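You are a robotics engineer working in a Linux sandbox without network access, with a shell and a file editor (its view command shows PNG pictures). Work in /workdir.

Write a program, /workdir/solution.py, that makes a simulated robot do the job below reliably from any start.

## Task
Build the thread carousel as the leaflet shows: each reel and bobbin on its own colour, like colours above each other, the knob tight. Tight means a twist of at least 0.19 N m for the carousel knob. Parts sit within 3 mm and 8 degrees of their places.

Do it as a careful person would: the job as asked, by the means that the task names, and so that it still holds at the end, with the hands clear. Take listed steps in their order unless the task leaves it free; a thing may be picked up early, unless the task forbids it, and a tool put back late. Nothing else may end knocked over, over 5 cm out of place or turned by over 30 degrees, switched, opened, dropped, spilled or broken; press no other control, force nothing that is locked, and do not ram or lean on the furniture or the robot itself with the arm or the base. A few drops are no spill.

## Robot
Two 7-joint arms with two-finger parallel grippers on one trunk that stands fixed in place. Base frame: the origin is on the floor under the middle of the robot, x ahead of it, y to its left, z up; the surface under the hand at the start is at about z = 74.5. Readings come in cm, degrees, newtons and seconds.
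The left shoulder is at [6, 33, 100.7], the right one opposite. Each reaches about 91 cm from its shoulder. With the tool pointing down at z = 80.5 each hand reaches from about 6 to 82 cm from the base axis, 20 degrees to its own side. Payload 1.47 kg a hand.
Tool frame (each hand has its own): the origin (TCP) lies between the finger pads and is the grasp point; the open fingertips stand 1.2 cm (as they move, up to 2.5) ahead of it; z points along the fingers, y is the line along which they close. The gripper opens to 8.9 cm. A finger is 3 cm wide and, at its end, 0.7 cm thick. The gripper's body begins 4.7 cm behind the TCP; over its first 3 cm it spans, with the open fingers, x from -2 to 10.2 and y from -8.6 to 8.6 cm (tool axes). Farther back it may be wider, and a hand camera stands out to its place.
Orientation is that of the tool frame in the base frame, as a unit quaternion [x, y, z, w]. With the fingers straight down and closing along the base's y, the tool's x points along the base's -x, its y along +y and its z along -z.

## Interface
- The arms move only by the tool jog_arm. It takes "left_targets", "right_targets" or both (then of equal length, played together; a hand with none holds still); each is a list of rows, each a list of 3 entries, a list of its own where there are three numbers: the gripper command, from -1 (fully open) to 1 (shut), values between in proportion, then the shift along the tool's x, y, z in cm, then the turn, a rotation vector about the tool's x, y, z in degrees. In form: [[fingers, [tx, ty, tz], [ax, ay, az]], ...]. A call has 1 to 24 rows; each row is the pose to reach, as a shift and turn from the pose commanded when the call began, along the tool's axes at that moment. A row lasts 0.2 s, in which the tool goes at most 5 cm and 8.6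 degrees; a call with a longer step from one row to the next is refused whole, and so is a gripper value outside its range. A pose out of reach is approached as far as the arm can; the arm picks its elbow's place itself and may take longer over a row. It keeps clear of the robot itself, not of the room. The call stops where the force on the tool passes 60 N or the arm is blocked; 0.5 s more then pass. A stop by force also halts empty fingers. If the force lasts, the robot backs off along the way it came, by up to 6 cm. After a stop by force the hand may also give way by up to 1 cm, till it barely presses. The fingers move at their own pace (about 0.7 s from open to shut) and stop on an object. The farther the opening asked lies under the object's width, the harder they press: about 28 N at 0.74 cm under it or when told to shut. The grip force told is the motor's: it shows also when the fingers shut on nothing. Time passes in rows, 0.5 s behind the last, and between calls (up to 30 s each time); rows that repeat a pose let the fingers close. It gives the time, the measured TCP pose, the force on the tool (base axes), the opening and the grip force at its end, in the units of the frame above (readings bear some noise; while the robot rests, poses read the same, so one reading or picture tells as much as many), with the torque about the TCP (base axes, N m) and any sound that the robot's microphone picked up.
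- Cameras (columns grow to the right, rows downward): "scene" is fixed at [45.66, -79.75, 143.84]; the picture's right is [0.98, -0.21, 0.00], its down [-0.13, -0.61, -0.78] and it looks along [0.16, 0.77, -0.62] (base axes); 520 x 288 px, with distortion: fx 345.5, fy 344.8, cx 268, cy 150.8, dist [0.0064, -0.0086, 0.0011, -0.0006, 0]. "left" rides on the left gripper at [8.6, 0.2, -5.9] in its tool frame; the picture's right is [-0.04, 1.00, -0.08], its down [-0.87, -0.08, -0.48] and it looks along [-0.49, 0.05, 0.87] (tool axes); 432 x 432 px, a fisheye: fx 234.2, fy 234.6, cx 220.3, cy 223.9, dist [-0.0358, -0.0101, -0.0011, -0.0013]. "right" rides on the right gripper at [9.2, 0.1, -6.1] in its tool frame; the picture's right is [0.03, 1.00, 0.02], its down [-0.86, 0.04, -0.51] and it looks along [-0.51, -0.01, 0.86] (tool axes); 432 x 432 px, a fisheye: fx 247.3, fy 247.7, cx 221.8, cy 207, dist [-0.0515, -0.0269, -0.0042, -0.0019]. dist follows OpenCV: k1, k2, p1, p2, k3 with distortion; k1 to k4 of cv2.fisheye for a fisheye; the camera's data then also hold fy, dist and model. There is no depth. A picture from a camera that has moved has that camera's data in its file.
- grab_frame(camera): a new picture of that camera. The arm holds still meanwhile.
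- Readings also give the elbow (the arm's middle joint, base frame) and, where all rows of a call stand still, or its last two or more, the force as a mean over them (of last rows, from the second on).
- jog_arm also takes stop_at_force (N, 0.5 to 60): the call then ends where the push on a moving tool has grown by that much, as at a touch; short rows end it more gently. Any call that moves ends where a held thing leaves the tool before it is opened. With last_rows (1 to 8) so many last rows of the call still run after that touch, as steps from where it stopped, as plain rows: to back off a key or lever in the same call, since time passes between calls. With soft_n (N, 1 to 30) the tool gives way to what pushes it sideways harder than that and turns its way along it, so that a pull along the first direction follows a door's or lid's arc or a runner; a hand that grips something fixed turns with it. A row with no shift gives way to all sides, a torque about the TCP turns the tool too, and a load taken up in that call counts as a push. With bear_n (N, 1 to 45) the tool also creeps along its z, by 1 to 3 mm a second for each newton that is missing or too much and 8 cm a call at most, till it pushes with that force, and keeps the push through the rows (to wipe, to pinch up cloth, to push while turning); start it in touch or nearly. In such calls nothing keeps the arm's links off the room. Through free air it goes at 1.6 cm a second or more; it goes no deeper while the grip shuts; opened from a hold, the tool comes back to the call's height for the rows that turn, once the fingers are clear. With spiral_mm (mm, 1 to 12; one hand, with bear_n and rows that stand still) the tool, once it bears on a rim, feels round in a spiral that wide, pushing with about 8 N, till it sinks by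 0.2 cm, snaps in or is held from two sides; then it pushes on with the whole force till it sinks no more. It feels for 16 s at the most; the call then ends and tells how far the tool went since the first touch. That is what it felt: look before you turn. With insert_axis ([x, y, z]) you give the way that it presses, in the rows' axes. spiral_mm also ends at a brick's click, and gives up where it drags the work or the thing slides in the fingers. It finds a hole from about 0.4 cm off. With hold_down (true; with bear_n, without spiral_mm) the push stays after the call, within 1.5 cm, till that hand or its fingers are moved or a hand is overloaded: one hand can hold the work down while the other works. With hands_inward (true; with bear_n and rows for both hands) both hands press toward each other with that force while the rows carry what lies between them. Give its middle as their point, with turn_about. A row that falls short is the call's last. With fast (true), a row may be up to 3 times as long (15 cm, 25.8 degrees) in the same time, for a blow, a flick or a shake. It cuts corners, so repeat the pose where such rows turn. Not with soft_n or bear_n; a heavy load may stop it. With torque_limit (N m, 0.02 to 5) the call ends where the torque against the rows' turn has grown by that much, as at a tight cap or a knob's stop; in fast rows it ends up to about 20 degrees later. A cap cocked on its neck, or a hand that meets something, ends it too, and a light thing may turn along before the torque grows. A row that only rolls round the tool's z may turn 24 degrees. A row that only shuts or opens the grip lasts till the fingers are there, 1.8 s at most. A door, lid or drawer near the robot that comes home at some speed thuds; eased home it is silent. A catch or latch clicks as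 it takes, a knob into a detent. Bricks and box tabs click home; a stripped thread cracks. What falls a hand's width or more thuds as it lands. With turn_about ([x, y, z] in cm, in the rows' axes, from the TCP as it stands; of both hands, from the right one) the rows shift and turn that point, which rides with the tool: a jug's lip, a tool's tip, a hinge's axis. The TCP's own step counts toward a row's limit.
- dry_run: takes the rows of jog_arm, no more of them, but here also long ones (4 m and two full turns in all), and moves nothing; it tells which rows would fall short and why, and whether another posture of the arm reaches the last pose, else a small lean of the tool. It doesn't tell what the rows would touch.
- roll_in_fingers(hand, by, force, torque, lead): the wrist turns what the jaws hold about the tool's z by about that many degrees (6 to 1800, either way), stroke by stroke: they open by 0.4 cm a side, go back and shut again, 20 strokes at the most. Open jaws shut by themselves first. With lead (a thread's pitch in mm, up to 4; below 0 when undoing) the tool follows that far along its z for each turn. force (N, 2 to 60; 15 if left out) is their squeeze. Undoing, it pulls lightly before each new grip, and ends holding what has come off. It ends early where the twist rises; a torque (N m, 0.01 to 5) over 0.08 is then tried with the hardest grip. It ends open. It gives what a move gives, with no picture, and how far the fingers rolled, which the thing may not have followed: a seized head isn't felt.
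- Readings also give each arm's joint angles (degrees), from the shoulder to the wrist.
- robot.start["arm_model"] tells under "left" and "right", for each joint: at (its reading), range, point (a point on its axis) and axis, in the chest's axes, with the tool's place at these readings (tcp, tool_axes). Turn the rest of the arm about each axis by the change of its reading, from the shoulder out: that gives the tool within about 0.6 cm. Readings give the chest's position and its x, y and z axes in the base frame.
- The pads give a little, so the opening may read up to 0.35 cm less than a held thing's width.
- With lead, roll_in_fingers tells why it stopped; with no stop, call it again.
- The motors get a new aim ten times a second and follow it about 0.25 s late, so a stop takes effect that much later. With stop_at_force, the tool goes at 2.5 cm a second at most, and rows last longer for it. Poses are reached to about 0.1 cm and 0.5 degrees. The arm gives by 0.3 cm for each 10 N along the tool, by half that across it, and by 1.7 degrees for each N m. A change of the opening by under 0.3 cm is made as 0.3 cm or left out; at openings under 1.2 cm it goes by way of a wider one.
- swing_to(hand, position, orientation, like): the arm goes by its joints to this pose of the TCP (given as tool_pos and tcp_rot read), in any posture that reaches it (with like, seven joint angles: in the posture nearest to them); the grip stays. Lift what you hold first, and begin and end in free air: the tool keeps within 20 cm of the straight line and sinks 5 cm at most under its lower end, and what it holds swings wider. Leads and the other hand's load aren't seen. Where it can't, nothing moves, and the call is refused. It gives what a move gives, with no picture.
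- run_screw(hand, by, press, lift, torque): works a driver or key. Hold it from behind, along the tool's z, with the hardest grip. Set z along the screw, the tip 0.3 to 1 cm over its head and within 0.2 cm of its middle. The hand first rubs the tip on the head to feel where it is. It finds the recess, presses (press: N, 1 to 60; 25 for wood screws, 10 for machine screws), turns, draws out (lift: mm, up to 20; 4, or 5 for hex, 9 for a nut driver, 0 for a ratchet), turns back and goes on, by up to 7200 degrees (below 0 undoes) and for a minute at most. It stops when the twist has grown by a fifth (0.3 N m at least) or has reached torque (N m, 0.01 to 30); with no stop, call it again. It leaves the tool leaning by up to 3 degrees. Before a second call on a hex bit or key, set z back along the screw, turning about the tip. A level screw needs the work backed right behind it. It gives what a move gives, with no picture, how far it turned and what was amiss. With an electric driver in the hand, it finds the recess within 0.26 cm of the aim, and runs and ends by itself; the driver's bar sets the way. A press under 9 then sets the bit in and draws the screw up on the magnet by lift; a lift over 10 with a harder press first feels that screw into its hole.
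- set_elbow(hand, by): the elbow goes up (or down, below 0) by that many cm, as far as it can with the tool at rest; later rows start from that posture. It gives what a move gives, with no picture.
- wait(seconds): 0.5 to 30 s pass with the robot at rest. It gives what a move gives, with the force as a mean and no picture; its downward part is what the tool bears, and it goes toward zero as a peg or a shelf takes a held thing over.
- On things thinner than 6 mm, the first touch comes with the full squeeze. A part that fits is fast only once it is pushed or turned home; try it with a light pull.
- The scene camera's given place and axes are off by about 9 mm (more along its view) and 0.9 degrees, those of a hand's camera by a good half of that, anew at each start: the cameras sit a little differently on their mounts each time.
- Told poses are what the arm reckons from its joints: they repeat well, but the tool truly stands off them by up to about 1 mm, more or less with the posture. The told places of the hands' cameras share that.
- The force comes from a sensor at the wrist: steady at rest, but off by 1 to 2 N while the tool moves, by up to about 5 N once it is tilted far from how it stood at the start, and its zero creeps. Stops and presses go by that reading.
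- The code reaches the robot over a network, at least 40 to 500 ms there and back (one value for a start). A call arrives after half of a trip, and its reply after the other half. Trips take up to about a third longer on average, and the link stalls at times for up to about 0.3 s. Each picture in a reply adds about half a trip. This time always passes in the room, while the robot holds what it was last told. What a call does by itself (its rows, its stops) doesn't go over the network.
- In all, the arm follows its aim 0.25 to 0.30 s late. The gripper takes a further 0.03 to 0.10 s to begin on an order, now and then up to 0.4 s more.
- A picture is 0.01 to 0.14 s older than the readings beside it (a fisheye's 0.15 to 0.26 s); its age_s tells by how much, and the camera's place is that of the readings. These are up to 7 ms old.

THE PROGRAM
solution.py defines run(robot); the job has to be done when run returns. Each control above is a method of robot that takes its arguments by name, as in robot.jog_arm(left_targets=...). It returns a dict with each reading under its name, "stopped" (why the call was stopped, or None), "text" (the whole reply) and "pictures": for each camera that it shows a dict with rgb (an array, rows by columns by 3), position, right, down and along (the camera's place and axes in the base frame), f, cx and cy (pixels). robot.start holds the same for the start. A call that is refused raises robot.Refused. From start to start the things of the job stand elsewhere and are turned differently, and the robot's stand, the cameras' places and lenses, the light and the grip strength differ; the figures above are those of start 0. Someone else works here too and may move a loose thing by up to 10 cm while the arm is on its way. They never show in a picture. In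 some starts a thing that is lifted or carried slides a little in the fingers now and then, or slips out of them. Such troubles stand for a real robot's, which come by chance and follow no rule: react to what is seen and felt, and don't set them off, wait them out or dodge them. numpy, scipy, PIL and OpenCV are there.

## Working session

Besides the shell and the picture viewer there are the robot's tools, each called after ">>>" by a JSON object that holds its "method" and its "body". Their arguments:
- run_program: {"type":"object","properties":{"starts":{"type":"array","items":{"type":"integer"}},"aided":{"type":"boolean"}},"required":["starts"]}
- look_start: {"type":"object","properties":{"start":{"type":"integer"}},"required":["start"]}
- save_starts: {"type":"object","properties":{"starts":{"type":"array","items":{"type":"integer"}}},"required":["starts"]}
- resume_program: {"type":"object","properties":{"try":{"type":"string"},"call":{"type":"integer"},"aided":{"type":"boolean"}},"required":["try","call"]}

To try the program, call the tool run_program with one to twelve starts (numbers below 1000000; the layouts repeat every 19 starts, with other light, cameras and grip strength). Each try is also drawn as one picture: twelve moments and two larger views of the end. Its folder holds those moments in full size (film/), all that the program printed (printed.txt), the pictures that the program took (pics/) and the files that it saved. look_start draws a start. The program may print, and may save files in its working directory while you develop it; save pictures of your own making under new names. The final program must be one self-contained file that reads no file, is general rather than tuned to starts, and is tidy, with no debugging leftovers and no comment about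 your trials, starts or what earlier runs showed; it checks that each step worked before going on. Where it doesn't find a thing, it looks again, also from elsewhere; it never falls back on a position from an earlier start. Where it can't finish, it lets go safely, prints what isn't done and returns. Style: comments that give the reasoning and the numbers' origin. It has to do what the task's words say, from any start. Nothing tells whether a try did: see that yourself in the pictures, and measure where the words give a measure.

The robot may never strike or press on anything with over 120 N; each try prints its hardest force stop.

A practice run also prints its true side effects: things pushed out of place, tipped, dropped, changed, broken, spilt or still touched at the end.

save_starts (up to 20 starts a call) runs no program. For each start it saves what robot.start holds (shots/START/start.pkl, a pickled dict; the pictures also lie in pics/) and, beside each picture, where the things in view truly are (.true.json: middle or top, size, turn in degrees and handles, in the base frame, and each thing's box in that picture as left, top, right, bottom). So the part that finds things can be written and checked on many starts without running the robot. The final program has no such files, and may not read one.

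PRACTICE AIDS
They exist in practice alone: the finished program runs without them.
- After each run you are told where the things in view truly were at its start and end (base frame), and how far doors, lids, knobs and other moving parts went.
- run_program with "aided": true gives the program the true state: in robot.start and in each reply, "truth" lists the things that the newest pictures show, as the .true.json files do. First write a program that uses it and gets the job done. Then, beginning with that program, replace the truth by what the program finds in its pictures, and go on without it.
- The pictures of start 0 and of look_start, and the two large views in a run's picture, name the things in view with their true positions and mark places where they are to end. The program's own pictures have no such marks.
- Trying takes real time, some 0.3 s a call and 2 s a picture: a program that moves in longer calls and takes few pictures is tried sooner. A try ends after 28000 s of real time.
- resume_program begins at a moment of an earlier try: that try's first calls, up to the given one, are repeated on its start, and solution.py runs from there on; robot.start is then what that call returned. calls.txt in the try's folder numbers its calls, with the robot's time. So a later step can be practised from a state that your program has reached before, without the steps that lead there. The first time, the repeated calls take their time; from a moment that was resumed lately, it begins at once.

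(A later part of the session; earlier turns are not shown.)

```bash
cd /workdir && ls src dev && wc -l src/* && cat src/a_geometry.py src/b_parts.py
```

```text
dev:
boards0.pkl
boards1.pkl
boards10.pkl
boards11.pkl
boards12.pkl
boards13.pkl
boards14.pkl
boards15.pkl
boards16.pkl
boards17.pkl
boards18.pkl
boards2.pkl
boards3.pkl
boards4.pkl
boards5.pkl
boards6.pkl
boards7.pkl
boards8.pkl
boards9.pkl
cal.pkl
cal0.pkl
e1.py
e2.py
e3.py
e4.py
e5.py
found0.pkl
found1.pkl
found10.pkl
found11.pkl
found12.pkl
found13.pkl
found14.pkl
found15.pkl
found16.pkl
found17.pkl
found18.pkl
found2.pkl
found3.pkl
found4.pkl
found5.pkl
found6.pkl
found7.pkl
found8.pkl
found9.pkl
lib0.py
lib1.py
load.py
mont.py
obs.pkl
pos.pkl
rec.py
t_base.py
t_board.py
t_board2.py
t_cal.py
t_cal2.py
t_cal3.py
t_col.py
t_det.py
t_det2.py
t_mos.py
t_peg.py
t_plan.py
t_shape.py
t_shape2.py
v0.py

src:
a_geometry.py
b_parts.py
c_vision.py
d_finding.py
e_arm.py
f_scene.py
  107 src/a_geometry.py
  163 src/b_parts.py
  312 src/c_vision.py
  195 src/d_finding.py
  132 src/e_arm.py
  186 src/f_scene.py
 1095 total
import numpy as np
import cv2
from scipy.optimize import least_squares, linear_sum_assignment
from scipy.spatial.transform import Rotation

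# ---------------------------------------------------------------------------
# Geometry. Lengths are in cm, angles in degrees, all in the base frame.
# ---------------------------------------------------------------------------

UP = np.array([0.0, 0.0, 1.0])
norm = np.linalg.norm


def turn(rotvec):
    return Rotation.from_rotvec(rotvec, degrees=True).as_matrix()


def rotvec_of(matrix):
    return Rotation.from_matrix(matrix).as_rotvec(degrees=True)


def wrap(angle):
    return (angle + 180.0) % 360.0 - 180.0


def unit(v):
    return v / (norm(v, axis=-1, keepdims=True) + 1e-12)


def level(angle):
    """Level unit vector(s) at the given bearing(s)."""
    a = np.radians(angle)
    return np.stack([np.cos(a), np.sin(a), 0.0 * a], axis=-1)


def bearing(v):
    return float(np.degrees(np.arctan2(v[1], v[0])))


def at_height(p, z):
    return np.array([p[0], p[1], z], float)


def gap(p, q):
    """Level distance."""
    return norm((np.asarray(p) - q)[..., :2], axis=-1)


def swing(a, b):
    """The shortest turn that takes the unit vector a to b."""
    axis = np.cross(a, b)
    return turn(unit(axis) * np.degrees(np.arctan2(norm(axis), a @ b)))


def tool_axes(heading, lean=0.0):
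    """Fingers down and jaws level. The camera stands out toward `heading`;
    a positive `lean` raises the camera and moves the wrist the other way."""
    return turn(heading * UP) @ turn([0, -lean, 0]) @ np.diag([1.0, -1.0, -1.0])


def split_axes(axes):
    """A tool orientation as its heading and the tilt (a level rotation vector) on top of it."""
    tilt = swing(-UP, axes[:, 2])
    return bearing((tilt.T @ axes)[:, 0]), rotvec_of(tilt)


# ---------------------------------------------------------------------------
# The hand's shape, from the robot's description and one hand's pictures of the other
# ---------------------------------------------------------------------------

OPEN = 8.9


def fingertip(opening):
    """How far the fingertips stand ahead of the TCP. They swing on 5.5 cm links,
    which gives the stated 1.2 cm when open and 2.5 cm when nearly shut."""
    return float(np.sqrt(5.5 ** 2 - (opening / 2 - 0.9) ** 2) - 3.0)


def hand_boxes(opening):
    """The hand as boxes [low corner, high corner] in the tool frame."""
    tip, half = fingertip(opening), opening / 2
    boxes = []
    for thick, back, front in ((0.8, tip - 1.7, tip),              # fingertips
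                               (1.3, tip - 4.0, tip - 1.7),        # fingers
                               (4.6, -7.0, tip - 4.0)):            # links
        boxes.append([[-1.6, half, back], [1.6, half + thick, front]])
        boxes.append([[-1.6, -half - thick, back], [1.6, -half, front]])
    boxes += [[[-2.6, -5.4, -8.0], [3.6, 5.4, -4.7]],              # palm
              [[-3.6, -5.4, -20.0], [3.9, 5.4, -8.0]],             # body
              [[-5.8, -1.8, -12.0], [-3.0, 1.8, -8.2]],            # box on its back
              [[3.6, -1.2, -13.0], [7.0, 1.2, -9.0]],              # camera's strut
              [[7.0, -2.5, -10.3], [11.8, 2.5, -5.8]]]             # camera
    return np.array(boxes)


def box_distance(points, boxes):
    """Distance of each point (rows) from each box (columns); below 0 inside."""
    out = np.maximum(boxes[:, 0] - points[:, None], points[:, None] - boxes[:, 1])
    return norm(np.maximum(out, 0), axis=2) + np.minimum(out.max(axis=2), 0)


def box_corners(boxes):
    picks = np.array([[i, j, k] for i in (0, 1) for j in (0, 1) for k in (0, 1)])
    return np.stack([boxes[:, picks[:, axis], axis] for axis in range(3)], axis=-1)


# ---------------------------------------------------------------------------
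# The kit. Sizes are measured from calibrated pictures and the jaws' readings; all
# parts of one kit share one scale, which is measured on the base.
# ---------------------------------------------------------------------------

# Hue and saturation of the seven colours, with the grey table as white.
COLOURS = {"red": (358, 0.59), "orange": (21, 0.63), "yellow": (46, 0.57), "green": (124, 0.39),
           "blue": (220, 0.54), "purple": (272, 0.42), "black": (0, 0.03)}
SPOT_ANGLES = np.arange(7) * 360.0 / 7
BOARD = 0.8         # thickness of the two boards that the parts are laid out on
PLATE = {"base": 1.57, "deck": 0.67}
PEG_TOP = {"base": 4.5, "deck": 2.1}
SHOULDER = 11.0     # the post is square up to here and round above
POST_TOP = 15.1


class Shape:
    """A round part, with heights counted from its foot.
    solids: cylinders (from, to, radius); rings: the circles (height, radius) that show as
    edges, the upper rim and the bore first; spots: (radius of their circle, radius of one)."""

    def __init__(self, name, height, width, solids, rings, spots=None):
        self.name, self.height, self.width, self.spots = name, height, width, spots
        self.solids, self.rings = np.array(solids, float), np.array(rings, float)


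BASE = Shape("base", POST_TOP, 16.3, [(0, 1.55, 8.1), (1.55, POST_TOP, 0.65)], [(1.55, 8.05)], (5.6, 1.97))
DECK = Shape("deck", 2.4, 12.4, [(0, 0.62, 6.1), (0.62, 2.32, 1.48)], [(0.62, 6.1), (2.32, 1.49)], (4.4, 1.36))
SPACER = Shape("spacer", 7.5, 2.65, [(0, 7.48, 1.33)], [(7.48, 1.31), (7.48, 0.75), (0.02, 1.33), (0.02, 0.75)])
REEL = Shape("reel", 4.35, 2.97, [(0.15, 4.26, 1.45)], [(4.26, 1.47), (4.31, 0.38), (0.17, 1.47), (0.04, 0.38)])
BOBBIN = Shape("bobbin", 1.13, 2.0, [(0, 1.13, 0.99)], [(1.13, 0.99), (1.12, 0.28), (0, 1.0), (0.01, 0.28)])
DISH = Shape("dish", 1.05, 5.19, [(0, 0.3, 2.58)], [(1.1, 2.55), (0.45, 0.44), (0.02, 2.6)])
CUSHION = Shape("cushion", 2.2, 4.29, [(0.45, 1.5, 2.13)], [(1.5, 2.14), (1.95, 0.38), (0.45, 2.15)])
KNOB = Shape("knob", 1.8, 2.79, [(0.5, 1.52, 1.36)], [(1.52, 1.41), (1.66, 0.35), (0.5, 1.36)])

# The leaflet's order; a part's name is its shape and its colour.
STEPS = [[(SPACER, None)], [(REEL, c) for c in COLOURS], [(DECK, None)], [(BOBBIN, c) for c in COLOURS],
         [(DISH, None)], [(CUSHION, None)], [(KNOB, None)]]
NAMES = [name for step in STEPS for name in step]
# Over the base's foot: where a part's foot ends up, and the top of the pin that it goes on.
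SEAT = {SPACER: 1.55, REEL: 1.55, DECK: 9.05, BOBBIN: 9.7, DISH: 11.45, CUSHION: 11.7, KNOB: 13.9}
PIN = {REEL: PEG_TOP["base"], BOBBIN: SEAT[DECK] + PEG_TOP["deck"]}
# How far the fingertips go down a part's side: as deep as its neighbours on the carousel allow.
DEPTH = {SPACER: 1.7, REEL: 1.45, DECK: 1.35, BOBBIN: 0.8, DISH: 0.78, CUSHION: 1.25, KNOB: 1.2}


def title(name):
    return f"{name[1]} {name[0].name}" if name[1] else name[0].name


class Thing:
    """One part: its middle `p`, its axes `R` (z along the bore) and its colour."""

    def __init__(self, shape, scale, p, R=None, colour=None):
        self.shape, self.scale, self.colour = shape, scale, colour
        self.p, self.R = np.array(p, float), np.eye(3) if R is None else R
        self.height, self.radius = scale * shape.height, scale * shape.width / 2
        self.score = 0.0

    def posed(self, p, R=None):
        return Thing(self.shape, self.scale, p, self.R if R is None else R, self.colour)

    @property
    def name(self):
        return self.shape, self.colour

    @property
    def width(self):
        """Between the jaws; the deck is taken by its hub."""
        return 3.09 * self.scale if self.shape is DECK else 2 * self.radius

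    @property
    def axis(self):
        return self.R[:, 2]

    @property
    def tilt(self):
        return float(np.degrees(np.arccos(np.clip(self.axis[2], -1, 1))))

    def along(self, height):
        """The point of the axis at an (unscaled) height over the foot."""
        return self.p + self.axis * (height * self.scale - self.height / 2)

    def spots(self):
        ring = self.shape.spots[0] * self.scale * level(SPOT_ANGLES) @ self.R.T
        return self.along(PLATE[self.shape.name]) + ring

    def cylinders(self):
        """(foot, length, radius) of each solid, pegs included."""
        out = [(self.along(a), (b - a) * self.scale, r * self.scale) for a, b, r in self.shape.solids]
        if self.shape.spots:
            length = (PEG_TOP[self.shape.name] - PLATE[self.shape.name]) * self.scale
            out += [(spot, length, 0.4) for spot in self.spots()]
        return out

    def hides(self, eye, points, grow):
        """Which points this part, grown by `grow`, hides from the eye."""
        hidden = np.zeros(len(points), bool)
        d = (points - eye) @ self.R
        a = d[:, 0] ** 2 + d[:, 1] ** 2 + 1e-12
        dz = np.where(np.abs(d[:, 2]) < 1e-9, 1e-9, d[:, 2])
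        for foot, length, radius in self.cylinders():
            o = (eye - foot) @ self.R
            b = d[:, :2] @ o[:2]
            disc = b * b - a * (o[:2] @ o[:2] - (radius + grow) ** 2)
            root = np.sqrt(np.maximum(disc, 0))
            ends = np.array([(-grow - o[2]) / dz, (length + grow - o[2]) / dz])
            enter = np.maximum((-b - root) / a, ends.min(axis=0))
            leave = np.minimum((-b + root) / a, ends.max(axis=0))
            hidden |= (disc > 0) & (enter < leave) & (enter < 1) & (leave > 0)
        return hidden

    def outline(self, eye):
        """Points and tangents of the edges that can be seen from the eye."""
        circles = [(self.along(h), r * self.scale) for h, r in self.shape.rings]
        if self.shape.spots:
            circles += [(spot, self.shape.spots[1] * self.scale) for spot in self.spots()]
        points, tangents = [], []
        for centre, radius in circles:
            angles = np.linspace(0, 360, int(np.clip(24 * radius, 12, 36)), endpoint=False)
            points.append(centre + radius * level(angles) @ self.R.T)
            tangents.append(level(angles + 90) @ self.R.T)
        if not self.shape.spots:
            foot, length, radius = self.cylinders()[0]
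            o = (eye - foot) @ self.R
            if norm(o[:2]) > 1.5 * radius:
                half = np.degrees(np.arccos(radius / norm(o[:2])))
                steps = np.linspace(0.15, 0.85, max(2, int(2.5 * length)))[:, None] * length * self.axis
                for side in (-half, half):
                    points.append(foot + radius * self.R @ level(bearing(o) + side) + steps)
                    tangents.append(np.tile(self.axis, (len(steps), 1)))
        points, tangents = np.vstack(points), np.vstack(tangents)
        keep = ~self.hides(eye, points, -0.03)
        return points[keep], tangents[keep]

    def surface(self):
        """Points on the part, under 1.5 cm apart, to keep the hand clear of."""
        out = []
        for foot, length, radius in self.cylinders() if self.shape.spots else [(self.along(0), self.height, self.radius)]:
            ring = radius * level(np.linspace(0, 360, int(4 + 8 * radius), endpoint=False)) @ self.R.T
            out += [foot + h * self.axis + ring for h in np.linspace(0, length, 2 + int(length / 1.2))]
        return np.vstack(out)



class Board:
    """A board that parts are laid out on. The one for the threads has four rows of four pegs:
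    two near rows of short ones, two far rows of long ones, and one of those thick."""

    def __init__(self, top, yaw, half):
        self.top, self.R, self.half = top, turn(yaw * UP), np.array(half)
        self.pegs = np.zeros((0, 3))

    def add_pegs(self, scale):
        pegs = grid(6.16 * np.arange(-1.5, 2), 5.88 * np.arange(-1.5, 2), [0.6])
        pegs[8:, 2] = 1.05
        rims = [peg + (0.65 if k == 8 else 0.25) * level(np.arange(0, 360, 60)) for k, peg in enumerate(pegs)]
        self.pegs = self.top + scale * np.vstack(rims) @ self.R.T

    def distance(self, points):
        """Level distance from its outline; 0 inside."""
        return norm(np.maximum(np.abs((points - self.top) @ self.R)[..., :2] - self.half, 0), axis=-1)
```

```bash
cd /workdir && cat src/c_vision.py
```

```text
# ---------------------------------------------------------------------------
# Pictures
# ---------------------------------------------------------------------------

FIELD_OF_VIEW = np.radians(57)      # the fisheyes' image circle ends at 60 degrees
FLAT_SPAN, FLAT_SIZE = 1.25, 560    # the view from straight above: tan(51 degrees), pixels


def sample(image, pixels, smooth=cv2.INTER_LINEAR, border=cv2.BORDER_REPLICATE):
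    """The image's values at pixel positions of any shape."""
    flat = pixels.reshape(-1, 2).astype(np.float32)
    block = np.pad(flat, ((0, -len(flat) % 256 or 256), (0, 0))).reshape(-1, 256, 2)
    values = cv2.remap(image, block, None, smooth, borderMode=border)
    return values.reshape((-1,) + image.shape[2:])[:len(flat)].reshape(pixels.shape[:-1] + image.shape[2:])


def camera_pose(picture):
    u, _, vt = np.linalg.svd(np.array([picture["right"], picture["down"], picture["along"]], float).T)
    return np.array(picture["position"], float), u @ vt


class Mount:
    """Where a camera is told to sit in its tool frame, and by how much that is off."""

    def __init__(self, picture, tcp, axes):
        eye, R = camera_pose(picture)
        self.eye, self.R = axes.T @ (eye - tcp), axes.T @ R
        self.white = np.full(3, 128.0)      # how the grey table looks to this camera
        self.correct(np.zeros(6))

    def correct(self, error):
        self.error, self.twist = np.array(error), turn(error[3:])


class View:
    """One picture of a hand camera."""

    def __init__(self, picture, mount, opening):
        self.mount, self.opening = mount, opening
        self.told_eye, self.told_R = camera_pose(picture)
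        self.axes = self.told_R @ mount.R.T
        self.tcp = self.told_eye - self.axes @ mount.eye
        self.focal = np.array([picture["f"], picture.get("fy", picture["f"])])
        self.centre = np.array([picture["cx"], picture["cy"]])
        self.dist = np.array(picture["dist"], float)
        self.rgb = cv2.GaussianBlur(np.asarray(picture["rgb"], np.float32), (0, 0), 0.7)
        gx, gy = (cv2.Sobel(self.rgb, cv2.CV_32F, i, 1 - i, scale=0.125) for i in (1, 0))
        tensor = np.dstack([(gx * gx).sum(2), (gx * gy).sum(2), (gy * gy).sum(2)])
        energy = tensor[..., 0] + tensor[..., 2]
        # Most of a picture is plain table, so the median gradient is the grain.
        self.grain = float(np.sqrt(np.median(energy[60:-60, 60:-60]))) + 0.3
        # Scaled by the surrounding contrast, a faint edge counts nearly as much as a strong one.
        self.edges = tensor / (1.6 * cv2.GaussianBlur(energy, (0, 0), 1.8) + 6 * self.grain ** 2)[..., None]

    @property
    def eye(self):
        return self.told_eye + self.told_R @ self.mount.error[:3]

    @property
    def R(self):
        return self.told_R @ self.mount.twist

    def project(self, points):
        q = (points - self.eye) @ self.R
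        r = np.hypot(q[..., 0], q[..., 1]) + 1e-9
        angle = np.minimum(np.arctan2(r, q[..., 2]), 1.2)
        bent = angle * np.polyval(np.r_[self.dist[3::-1], 1.0], angle * angle)
        return q[..., :2] * (bent / r)[..., None] * self.focal + self.centre

    def sees(self, points, margin=0.05):
        """Which points lie in the picture and are not behind the hand."""
        pixels = self.project(points)
        seen = unit(points - self.eye) @ self.R[:, 2] > np.cos(FIELD_OF_VIEW)
        seen &= ((pixels > 3) & (pixels < np.array(self.rgb.shape[1::-1]) - 4)).all(axis=-1)
        start = (self.eye - self.tcp) @ self.axes
        inverse = 1.0 / ((points - self.eye) @ self.axes + 1e-9)
        for low, high in hand_boxes(self.opening)[:8]:
            a, b = (low - margin - start) * inverse, (high + margin - start) * inverse
            enter, leave = np.minimum(a, b).max(axis=-1), np.maximum(a, b).min(axis=-1)
            seen &= ~((enter < leave) & (enter < 1) & (leave > 0))
        return seen

    def normals(self, points, tangents):
        pixels = self.project(points)
        return pixels, unit(self.project(points + 0.01 * tangents) - pixels)[..., ::-1] * [1, -1]

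    def support(self, pixels, normals):
        """About 1 where an edge runs square to the normal, 0 on plain ground, below 0 across it."""
        xx, xy, yy = np.moveaxis(sample(self.edges, pixels), -1, 0)
        nx, ny = normals[..., 0], normals[..., 1]
        return np.clip((xx - yy) * (nx * nx - ny * ny) + 4 * xy * nx * ny, -0.3, 1.0)

    def edge_offsets(self, pixels, normals, reach):
        """How far along each normal the nearest clear edge lies (pixels), and its weight."""
        steps = np.arange(-reach - 1, reach + 1.01, 0.25)
        profile = sample(self.rgb, pixels[:, None] + steps[:, None] * normals[:, None], cv2.INTER_CUBIC)
        slope, steps = norm(profile[:, 6:] - profile[:, :-6], axis=2) / 1.5, steps[4:-4]
        before, here, after = slope[:, :-2], slope[:, 1:-1], slope[:, 2:]
        merit = here * ((here >= before) & (here > after)) * np.exp(-(steps / reach) ** 2)
        best = np.arange(len(pixels)), merit.argmax(axis=1)
        shift = 0.5 * (before - after)[best] / np.minimum((before - 2 * here + after)[best], -1e-6)
        offsets = steps[best[1]] + 0.25 * np.clip(shift, -1, 1)
        weight = np.clip(2 * self.support(pixels + offsets[:, None] * normals, normals), 0, 1)
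        return offsets, weight * (merit[best] > 0)

    def from_above(self):
        """The edges as a camera looking straight down from the same place would show them,
        so that every level circle is a circle: cos and sin of twice their direction, and a mask."""
        t = np.linspace(-FLAT_SPAN, FLAT_SPAN, FLAT_SIZE)
        rays = np.dstack(np.meshgrid(t, t) + (-np.ones((FLAT_SIZE, FLAT_SIZE)),))
        pixels = self.project(self.eye + rays)
        mask = self.sees(self.eye + 30 * rays[2::4, 2::4], 0.5).astype(np.float32)
        mask = cv2.resize(mask, (FLAT_SIZE, FLAT_SIZE))
        xx, xy, yy = np.moveaxis(sample(self.edges, pixels), -1, 0)
        (ub, ua), (vb, va) = np.gradient(pixels[..., 0]), np.gradient(pixels[..., 1])
        aa = xx * ua * ua + 2 * xy * ua * va + yy * va * va
        bb = xx * ub * ub + 2 * xy * ub * vb + yy * vb * vb
        ab = xx * ua * ub + xy * (ua * vb + ub * va) + yy * va * vb
        strength = mask * np.minimum(xx + yy, 1.0) / (aa + bb + 1e-9)
        return np.dstack([(aa - bb) * strength, 2 * ab * strength, mask]).astype(np.float32)


def visible_outline(thing, view, others):
    points, tangents = thing.outline(view.eye)
    keep = view.sees(points)
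    sight = unit(thing.p - view.eye)
    for other in others:
        reach = sum(np.hypot(t.radius, t.height / 2) for t in (thing, other))
        if norm(np.cross(other.p - view.eye, sight)) < reach:
            keep &= ~other.hides(view.eye, points, 0.08)
    return points[keep], tangents[keep], len(points)


def match(thing, views, others=(), shifts=np.zeros((1, 3))):
    """How well the pictures' edges bear out the thing (0 to 1), for each shift of it."""
    total, count, whole = np.zeros(len(shifts)), 0, 1
    for view in views:
        points, tangents, whole = visible_outline(thing, view, others)
        if len(points):
            normals = view.normals(points, tangents)[1]
            total += view.support(view.project(points + shifts[:, None]), normals).sum(axis=1)
            count += len(points)
    # A thing that is all but hidden earns no trust from the few points that show.
    return total / max(count, 0.3 * whole)


def grid(*ranges):
    return np.stack(np.meshgrid(*ranges, indexing="ij"), axis=-1).reshape(-1, len(ranges)).astype(float)


def span(half, step):
    return np.arange(-round(half / step), round(half / step) + 1) * step


def best_shift(thing, views, others, shifts):
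    scores = match(thing, views, others, shifts)
    out = thing.posed(thing.p + shifts[scores.argmax()])
    out.score = scores.max()
    return out


def fit(thing, views, others=(), slack=(0.5, 0.5, 0.5, 0.01, 0.01, 0.01), frame=np.eye(3),
        reaches=(3, 2, 1.5, 1.5), prior=None):
    """Pull the thing's outline onto the pictures' edges. `slack` tells how far it is expected
    to be from `prior` (or from where it starts): cm along, then degrees about, the frame's axes."""
    prior = prior or thing
    stiffness = np.diag(1.0 / np.square(slack))
    for reach in reaches:
        away = np.r_[(thing.p - prior.p) @ frame, rotvec_of(thing.R @ prior.R.T) @ frame]
        lhs, rhs = stiffness.copy(), -stiffness @ away
        for view in views:
            points, tangents, _ = visible_outline(thing, view, others)
            if len(points) < 4:
                continue
            pixels, normals = view.normals(points, tangents)
            offsets, weight = view.edge_offsets(pixels, normals, reach)
            slope = np.stack([((view.project(points + 0.01 * e) - pixels) * normals).sum(axis=1) / 0.01
                              for e in np.eye(3)], axis=1)
            rows = np.hstack([slope @ frame, np.radians(np.cross(points - thing.p, slope)) @ frame])
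            # Edges are good to 0.2 pixels, but neighbours err alike: count each as 0.6.
            weight = weight / (1 + (offsets / (0.4 * reach)) ** 2) / 0.6 ** 2
            lhs += rows.T @ (rows * weight[:, None])
            rhs += rows.T @ (offsets * weight)
        step = np.linalg.solve(lhs, rhs)
        thing = thing.posed(thing.p + frame @ step[:3], turn(frame @ step[3:]) @ thing.R)
    thing.score = match(thing, views, others)[0]
    return thing


class Sweep:
    """Lays several pictures over each other on level planes. Only edges that truly lie
    at a plane's height fall together there."""

    CELL = 0.1

    def __init__(self, views, low, high):
        self.views = views
        self.flats = [view.from_above() for view in views]
        self.low = np.array(low[:2], float)
        self.size = tuple(int(n) for n in (np.array(high[:2]) - self.low) / self.CELL)

    def cells(self):
        x, y = np.meshgrid(*(self.low[i] + self.CELL * np.arange(self.size[i]) for i in (0, 1)))
        return np.dstack([x, y, 0 * x])

    def beside(self, things, margin):
        """Which cells none of the things covers."""
        cells = self.cells()
        return np.all([gap(cells, thing.p) > thing.radius + margin for thing in things], axis=0)

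    def plane(self, z):
        total = np.zeros(self.size[::-1] + (3,), np.float32)
        for view, flat in zip(self.views, self.flats):
            zoom = (FLAT_SIZE - 1) / (2 * FLAT_SPAN) / max(view.eye[2] - z, 1.0)
            corner = (self.low - view.eye[:2]) * zoom + (FLAT_SIZE - 1) / 2
            total += cv2.warpAffine(flat, np.c_[np.eye(2) * zoom * self.CELL, corner], self.size,
                                    flags=cv2.INTER_LINEAR | cv2.WARP_INVERSE_MAP)
        return total[..., :2] / np.maximum(total[..., 2:], min(2, len(self.views)))

    def respond(self, plane, points, normals):
        """For each cell, how well the plane shows an outline (points, normals' bearings) round it."""
        half = int(np.abs(points).max() / self.CELL) + 3
        kernel = np.zeros((2 * half + 1, 2 * half + 1, 2), np.float32)
        cells = np.round(points[:, :2] / self.CELL).astype(int) + half
        np.add.at(kernel, (cells[:, 1], cells[:, 0]), level(2 * normals)[:, :2] / len(points))
        return sum(cv2.filter2D(plane[..., i], -1, kernel[..., i], borderType=cv2.BORDER_CONSTANT) for i in (0, 1))

    def circles(self, plane, radius):
        angles = np.arange(0.0, 360.0, 2.0)
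        return self.respond(plane, radius * level(angles), angles)

    def peaks(self, response, least, apart, most):
        """The strongest local maxima, as (value, xy)."""
        window = np.ones((2 * int(apart / self.CELL) + 1,) * 2, np.uint8)
        rows, cols = np.nonzero((response >= cv2.dilate(response, window)) & (response > least))
        order = np.argsort(-response[rows, cols])[:most]
        return [(response[r, c], self.low + self.CELL * np.array([c, r])) for r, c in zip(rows[order], cols[order])]

    def value(self, response, xy):
        return sample(response, (xy - self.low) / self.CELL)


def find_plate(shape, scale, sweep, heights, tolerance):
    """The base or the deck, known by its ring of seven spots, whose size may be off by `tolerance`.
    Each pair of round spots, taken as neighbours or next but one, proposes a ring."""
    ring, radius = (scale * r for r in shape.spots)
    best, found = 0.2, None
    for z in heights:
        plane = sweep.plane(z)
        response = np.max([sweep.circles(plane, radius * (1 + k)) for k in span(tolerance, 0.04)], axis=0)
        spots = [xy for _, xy in sweep.peaks(response, 0.2, radius, 25)]
        response = cv2.dilate(response, np.ones((3, 3), np.uint8))
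        for a, b, steps in ((a, b, steps) for a in spots for b in spots for steps in (1, 2)):
            half = np.pi * steps / 7
            size = norm(b - a) / 2 / np.sin(half)
            if abs(size / ring - 1) < tolerance:
                centre = (a + b) / 2 + (b - a)[::-1] * [-1, 1] / 2 / np.tan(half)
                yaw = bearing(a - centre)
                score = sweep.value(response, centre + size * level(yaw + SPOT_ANGLES)[:, :2]).mean()
                if score > best:
                    best, found = score, (at_height(centre, z), yaw, size)
    if found is None:
        return None
    centre, yaw, size = found
    if len(sweep.views) == 1:       # one picture tells the distance by the size alone
        centre = sweep.views[0].eye + (centre - sweep.views[0].eye) * ring / size
    plate = Thing(shape, scale, centre, turn(yaw * UP))
    plate = plate.posed(2 * centre - plate.along(PLATE[shape.name]))
    return fit(plate, sweep.views, slack=(1, 1, 2, 5, 5, 5), reaches=(4, 3, 3, 2, 1.5, 1.5))



def spot_pixels(plate, view):
    """Where the middle of each spot shows in the picture, and how much of its rim vouches for that."""
    angles = np.arange(0.0, 360.0, 8.0)
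    found = []
    for spot in plate.spots():
        points = spot + plate.shape.spots[1] * plate.scale * level(angles) @ plate.R.T
        pixels, normals = view.normals(points, level(angles + 90) @ plate.R.T)
        offsets, weight = view.edge_offsets(pixels, normals, 2)
        weight = weight * (view.sees(points) & ~plate.hides(view.eye, points + 0.3 * UP, 0.15))
        # The rim may also swell, so that blur doesn't shift the middle of a half-hidden spot.
        rows, shift = np.c_[normals, np.ones(len(angles))], np.zeros(3)
        for _ in range(4):
            w = weight / (1 + ((offsets - rows @ shift) / 0.3) ** 2)
            shift = np.linalg.solve(rows.T @ (rows * w[:, None]) + 0.1 * np.eye(3), rows.T @ (w * offsets))
        found.append(np.r_[view.project(spot) + shift[:2], w.mean()])
    return np.array(found)


def calibrate(views, plates):
    """Find the camera's error on its mount from several views of the base, each with the base as
    that view alone shows it. Gives the base, with the kit's scale, and each view's misfit in cm."""
    mount, yaw = views[0].mount, bearing(plates[-1].R[:, 0])
    seen = [np.roll(spot_pixels(plate, view), round(wrap(bearing(plate.R[:, 0]) - yaw) * 7 / 360), axis=0)
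            for view, plate in zip(views, plates)]

    def misfit(x):
        # The mount is off by about 0.5 cm and 0.5 degrees, each told pose by a few tenths of a mm.
        mount.correct(x[:6])
        spots = x[6:9] + BASE.spots[0] * x[10] * level(x[9] + SPOT_ANGLES)
        pixels = [(view.project(spots + wobble) - s[:, :2]) * s[:, 2:] / 0.08
                  for view, s, wobble in zip(views, seen, x[11:].reshape(-1, 3))]
        return np.r_[x[:6] / 0.7, np.ravel(pixels), x[11:] / 0.03]

    start = np.r_[mount.error, plates[-1].along(PLATE["base"]), yaw, 1.0, np.zeros(3 * len(views))]
    x = least_squares(misfit, start, loss="soft_l1", f_scale=2.0, x_scale="jac", max_nfev=80).x
    mount.correct(x[:6])
    mount.white = np.median([view.rgb[60:300:4, 60:-60:4] for view in views], axis=(0, 1, 2))
    base = Thing(BASE, x[10], x[6:9], turn(x[9] * UP))
    return base.posed(2 * x[6:9] - base.along(PLATE["base"])), norm(x[11:].reshape(-1, 3), axis=1)
```

```bash
cd /workdir && cat src/d_finding.py src/e_arm.py
```

```text
# ---------------------------------------------------------------------------
# Finding the parts
# ---------------------------------------------------------------------------

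def chroma(rgb):
    """Hue and saturation as a point of the colour wheel."""
    hsv = cv2.cvtColor(np.asarray(rgb, np.float32).reshape(-1, 1, 3), cv2.COLOR_RGB2HSV).reshape(np.shape(rgb))
    return hsv[..., 1:2] * level(hsv[..., 0])[..., :2]


def tint(points, normals, views, others):
    """The colour of a patch of surface, from the half of the views with the least glare."""
    seen = []
    for view in views:
        keep = view.sees(points) & ((unit(view.eye - points) * normals).sum(axis=1) > 0.25)
        for other in others:
            keep &= ~other.hides(view.eye, points + 0.2 * normals, 0.12)
        if keep.sum() >= 5:
            seen.append(np.median(sample(view.rgb, view.project(points[keep])), axis=0) / view.mount.white)
    return chroma(np.mean(sorted(seen, key=min)[:(len(seen) + 1) // 2], axis=0)) if seen else None


def thread_tint(thing, views, others):
    """A reel shows its colour on its side, a bobbin all over."""
    around = level(np.arange(0.0, 360.0, 20.0)) @ thing.R.T
    if thing.shape is REEL:
        patches = [(thing.along(h) + 0.92 * thing.radius * around, around) for h in (1.2, 2.2, 3.2)]
    else:
        patches = [(thing.p + side * thing.height / 2 * thing.axis + 0.66 * thing.radius * around,
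                    side * thing.axis + 0 * around) for side in (-1, 1)]
        patches.append((thing.p + 0.9 * thing.radius * around, around))
    return tint(*(np.vstack(part) for part in zip(*patches)), views, others)


def unlike(colour, seen):
    """Distance on the colour wheel; neighbouring colours lie 0.25 apart."""
    hue, saturation = COLOURS[colour]
    return 0.3 if seen is None else norm(seen - saturation * level(hue)[:2])


def spot_tints(plate, views, others=()):
    """Taken near each spot's rim, which shows even when a reel or bobbin sits on it."""
    around = 0.84 * plate.shape.spots[1] * plate.scale * level(np.arange(0.0, 360.0, 12.0)) @ plate.R.T
    return [tint(spot + around, plate.axis + 0 * around, views, [plate, *others]) for spot in plate.spots()]


def spot_colours(plate, views):
    """The colours of a plate's seven spots, in the order of its spots()."""
    cost = [[unlike(colour, seen) ** 2 for colour in COLOURS] for seen in spot_tints(plate, views)]
    return [list(COLOURS)[k] for k in linear_sum_assignment(cost)[1]]


def count_from(colours, plate, views, others=()):
    """The same plate, its axes turned by whole spots so that its spots() have these colours."""
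    seen = spot_tints(plate, views, others)
    first = np.argmin([sum(unlike(colour, seen[(i + k) % 7]) for i, colour in enumerate(colours)) for k in range(7)])
    out = plate.posed(plate.p, plate.R @ turn(SPOT_ANGLES[first] * UP))
    out.score = plate.score
    return out


def track(thing, views, others, leeway=0.6):
    """A thing that should be within `leeway` of where it was, as these pictures show it."""
    shifts = grid(span(leeway, 0.1), span(leeway, 0.1), [0])
    tilt = 0.01 if thing.tilt < 3 else 4
    spin = 3 if thing.shape.spots or thing.tilt > 3 else 0.01
    return fit(best_shift(thing, views, others, shifts), views, others, slack=(0.3, 0.3, 0.1, tilt, tilt, spin))


def refind_plate(plate, views, others):
    """A plate of known height and size that has been moved: first its rim, then its spots."""
    sweep = Sweep(views, plate.p - 24, plate.p + 24)
    height, radius = plate.shape.rings[0]
    response = sweep.circles(cv2.GaussianBlur(sweep.plane(plate.along(height)[2]), (0, 0), 1.0), radius * plate.scale)
    shifts = grid(span(0.2, 0.1), span(0.2, 0.1), [0])
    guesses = [best_shift(plate.posed(at_height(xy, plate.p[2]), turn(yaw * UP)), views, others, shifts)
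               for _, xy in sweep.peaks(response, 0.0, 1.0, 4) for yaw in np.arange(0, 360 / 7, 1.5)]
    return track(max(guesses + [plate.posed(plate.p)], key=lambda t: t.score), views, others, 0.2)


def try_leaning(thing, views, others):
    """A part that seems to stand may lean on a board's edge or on a peg. Gives the better reading."""
    top = thing.along(thing.shape.height)
    guesses = []
    for angle in (12, 24):
        for way in range(0, 360, 30):
            lean = turn(angle * level(way))
            guesses.append(best_shift(thing.posed(top + lean @ (thing.p - top), lean), views, others,
                                      grid(span(0.15, 0.15), span(0.15, 0.15), span(0.5, 0.25))))
    leaning = fit(max(guesses, key=lambda t: t.score), views, others, slack=(0.4, 0.4, 0.4, 10, 10, 0.01))
    return leaning if leaning.tilt > 9 and leaning.score > thing.score + 0.08 else thing


def proposals(shape, scale, sweep, table, known, lying, count):
    """Where parts of a shape may stand, or lie, on the table or on a board."""
    radius, height = scale * shape.width / 2, scale * shape.height
    free = sweep.beside(known, 0.3)
    guesses = []
    for floor in (table, table + BOARD):
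        if lying:
            plane, t = sweep.plane(floor + radius), np.linspace(-0.9, 0.9, 30)
            box = np.vstack([grid(t * height / 2, [-radius, radius], [0]), grid([-height / 2, height / 2], t[::2] * radius, [0])])
            normals = np.r_[np.full(60, 90.0), np.zeros(30)]
            ways = np.arange(0.0, 180.0, 10.0)
            responses = np.array([sweep.respond(plane, box @ turn(way * UP).T, normals + way) for way in ways])
            for value, xy in sweep.peaks(responses.max(axis=0) * free, 0.15, 0.6, count):
                way = ways[np.argmax([sweep.value(response, xy) for response in responses])]
                guesses.append((value, at_height(xy, floor + radius), swing(UP, level(way))))
        else:
            response = np.mean([sweep.circles(sweep.plane(floor + h), r) for h, r in scale * shape.rings[:2]], axis=0)
            guesses += [(value, at_height(xy, floor + height / 2), None)
                        for value, xy in sweep.peaks(response * free, 0.15, 0.8, count)]
    found = []
    for _, p, R in guesses:
        thing = best_shift(Thing(shape, scale, p, R), sweep.views, known, grid(*[span(0.3, 0.15)] * 3))
        if thing.score > 0.2:
            thing = fit(thing, sweep.views, known, slack=(0.3, 0.3, 0.3) + ((3, 3, 8) if lying else (0.01,) * 3))
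            found.append(try_leaning(thing, sweep.views, known) if not lying and 0.25 < thing.score < 0.7 else thing)
    return found


def find_parts(wanted, scale, sweep, table, known):
    """Look for the wanted (shape, colour) pairs in the sweep. The clearest part is taken first,
    and what it covers or hides no longer counts for or against the others."""
    shapes = list(dict.fromkeys(shape for shape, _ in wanted))
    taken = []

    def missing(shape):
        return sum(s is shape for s, _ in wanted) - sum(t.shape is shape for t in taken)

    pool = []
    # Real parts score 0.5 to 0.9, chance patterns up to 0.35.
    for lying, least in ((False, 0.55), (True, 0.38)):
        for shape in shapes:
            if missing(shape) > 0:
                pool += proposals(shape, scale, sweep, table, known + taken, lying, missing(shape) + 3)
        while pool:
            best = max(pool, key=lambda t: t.score)
            if best.score < least:
                break
            taken.append(best)
            pool = [t for t in pool if gap(t.p, best.p) > 0.8 * (t.radius + best.radius)]
            for thing in pool:
                if gap(thing.p, best.p) < 10:
                    thing.score = match(thing, sweep.views, known + taken)[0]
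    found = {}
    for shape in shapes:
        names = [name for name in wanted if name[0] is shape]
        things = [t for t in taken if t.shape is shape]
        off = np.zeros((len(things), len(names)))
        for i, thing in enumerate(things):
            if names[0][1]:
                seen = thread_tint(thing, sweep.views, [t for t in known + taken if t is not thing])
                off[i] = [unlike(colour, seen) for _, colour in names]
        doubt = np.array([1 - t.score for t in things])[:, None]
        for i, k in zip(*linear_sum_assignment(off ** 2 + 0.1 * doubt)):
            if off[i, k] < 0.35:
                things[i].colour = names[k][1]
                found[names[k]] = things[i]
    return found


def find_board(sweep, z, known):
    """A rectangle of 17 to 28 cm a side at a board's height: for each turn of it, the two pairs
    of straight edges that lie evenly about one middle."""
    plane = cv2.GaussianBlur(sweep.plane(z) * sweep.beside(known, 0.7)[..., None], (0, 0), 1.5)
    steps, middle = span(32, 0.2), sweep.cells().mean(axis=(0, 1))
    square = grid(steps, steps, [0]).reshape(len(steps), -1, 3)
    halves = np.arange(43, 71)
    best, found = 0.2, None
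    for yaw in np.arange(-45.0, 45.0, 1.5):
        cells = middle + square @ turn(yaw * UP).T
        across = sample(plane, (cells[..., :2] - sweep.low) / sweep.CELL, border=cv2.BORDER_CONSTANT) @ level(2 * yaw)[:2]
        lines = cv2.blur(across, (85, 1)), cv2.blur(-across, (1, 85))
        pairs = [np.array([np.roll(line, h, axis) + np.roll(line, -h, axis) for h in halves], np.float32)
                 for axis, line in enumerate(np.sqrt(np.maximum(lines, 0)))]
        score = ((pairs[0].max(axis=0) + pairs[1].max(axis=0)) / 4) ** 2
        i, k = np.unravel_index(score.argmax(), score.shape)
        if score[i, k] > best:
            best = score[i, k]
            found = Board(at_height(cells[i, k], z), yaw, [0.2 * halves[pair[:, i, k].argmax()] for pair in pairs])
    return found


def bare_table(cells, views):
    """Which cells most views show as plain grey table; the floor beyond its edge is brown or dark."""
    votes, count = np.zeros(cells.shape[:-1]), np.zeros(cells.shape[:-1])
    for view in views:
        seen = view.sees(cells, 0.6)
        rgb = sample(view.rgb, view.project(cells)) / view.mount.white
        votes += seen & (norm(chroma(rgb), axis=-1) < 0.2) & (rgb.max(axis=-1) > 0.3)
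        count += seen
    return votes > 0.6 * np.maximum(count, 1)

# ---------------------------------------------------------------------------
# The arms
# ---------------------------------------------------------------------------

class Trouble(Exception):
    """A step did not work out."""


class Arm:
    # From the arm model: the wrist lies 24.7 cm behind the TCP and 7.6 cm off the tool's
    # axis, and at most 64.9 cm from the shoulder.
    WRIST_BACK, WRIST_OFF, STRETCH = 24.7, 7.6, 64.0

    def __init__(self, robot, side, state):
        self.robot, self.side, self.state = robot, side, state
        self.sign = 1 if side == "left" else -1
        self.shoulder = np.array(robot.start["chest position"], float) + [6.0, 33.0 * self.sign, 0.0]
        self.mount = Mount(robot.start["pictures"][side], self.tcp, self.axes)
        self.asked_opening = self.opening
        self.held = None        # the part between the jaws, in the tool frame
        self.parked = False

    def read(self, name):
        return np.array(self.state[f"{self.side}_{name}"], float)

    @property
    def tcp(self):
        return self.read("tool_pos")

    @property
    def axes(self):
        return Rotation.from_quat(self.read("tcp_rot")).as_matrix()

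    @property
    def opening(self):
        return float(self.read("opening"))

    @property
    def load(self):
        """The held part, in the base frame."""
        return self.held.posed(self.tcp + self.axes @ self.held.p, self.axes @ self.held.R)

    @load.setter
    def load(self, part):
        self.held = part.posed((part.p - self.tcp) @ self.axes, self.axes.T @ part.R)

    def outward(self, p):
        return bearing(p - self.shoulder)

    def wrist(self, p, axes):
        back = p - self.WRIST_BACK * axes[:, 2]
        home = self.shoulder - back
        return back + self.WRIST_OFF * unit(home - axes[:, 2] * (home @ axes[:, 2]))

    def reaches(self, p, axes):
        return 22.0 < norm(self.wrist(p, axes) - self.shoulder) < self.STRETCH

    def within_reach(self, p, axes):
        """The nearest point toward the shoulder, at the same height, that the arm reaches."""
        while norm(self.wrist(p, axes) - self.shoulder) > self.STRETCH and gap(p, self.shoulder) > 30:
            p = p - 0.25 * level(self.outward(p))
        return p

    def roll(self, p, axes):
        """About what the last joint reads there: 0 with the camera pointing away from the shoulder."""
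        return wrap(split_axes(axes)[0] - self.outward(p - self.WRIST_BACK * axes[:, 2]))

    def line(self, start, end, step=4.0):
        """Rows from one pose to another. A large turn goes the way round that the last
        joint's range (175 degrees either way) allows."""
        (p0, axes0), (p1, axes1) = start, end
        (heading0, tilt0), (heading1, tilt1) = split_axes(axes0), split_axes(axes1)
        joint = self.sign * self.read("joint angles")[6]
        roll0 = self.roll(p0, axes0)
        if norm(rotvec_of(axes0 @ self.axes.T)) < 20:
            roll0 = joint + wrap(roll0 - joint)
        spin = wrap(heading1 - heading0)
        if abs(spin) > 15 or norm(p1 - p0) > 8:
            spin += 360 * round((self.roll(p1, axes1) - roll0 - spin) / 360)
        # A row may go 5 cm and turn 8.6 degrees.
        count = int(np.ceil(max(norm(p1 - p0) / step, np.hypot(spin, norm(tilt1 - tilt0)) / 8.2, 1)))
        while True:
            rows = [(p0 + t * (p1 - p0), turn(tilt0 + t * (tilt1 - tilt0)) @ tool_axes(heading0 + t * spin))
                    for t in np.arange(count + 1) / count]
            if all(norm(rotvec_of(a[1].T @ b[1])) < 8.3 for a, b in zip(rows, rows[1:])):
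                return rows[1:]
            count += 1

    def call(self, control, **arguments):
        """Run one control; tells why it was stopped, if it was."""
        try:
            reply = getattr(self.robot, control)(**arguments)
        except self.robot.Refused as refusal:
            raise Trouble(f"{control} was refused: {refusal}")
        self.state.update(reply)
        return reply.get("stopped")

    def play(self, poses, **options):
        """Go through the poses, 24 to a call. Rows count from the measured pose, so each
        call also makes up for what the last one fell short."""
        grip = float(np.clip(1 - 2 * self.asked_opening / OPEN, -1, 1))
        for first in range(0, len(poses), 24):
            p0, axes0 = self.tcp, self.axes
            rows = [[grip, (axes0.T @ (p - p0)).tolist(), rotvec_of(axes0.T @ axes).tolist()]
                    for p, axes in poses[first:first + 24]]
            rows[0][2] = (np.array(rows[0][2]) * min(1.0, 8.5 / (norm(rows[0][2]) + 1e-9))).tolist()
            stopped = self.call("jog_arm", **{f"{self.side}_targets": rows}, **options)
            if stopped:
                return stopped
        return None

    def move(self, p, axes=None, step=4.0, settle=1, **options):
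        poses = self.line((self.tcp, self.axes), (p, self.axes if axes is None else axes), step)
        return self.play(poses + poses[-1:] * settle, **options)

    def feel(self, p, axes=None, force=5.0, slowly=1.2):
        """Move until something is touched; the last bit slowly, since a stop comes 0.25 s late."""
        axes = self.axes if axes is None else axes
        way = p - self.tcp
        near = p - unit(way) * min(slowly, 0.9 * norm(way))
        poses = self.line((self.tcp, self.axes), (near, axes)) + self.line((near, axes), (p, axes), 0.2)
        return self.play(poses + poses[-1:], stop_at_force=force)

    def jaws(self, opening):
        self.asked_opening = float(np.clip(opening, 0, OPEN))
        return self.play([(self.tcp, self.axes)] * 3)

    def look(self):
        picture = self.robot.grab_frame(camera=self.side)["pictures"][self.side]
        return View(picture, self.mount, self.opening)
```

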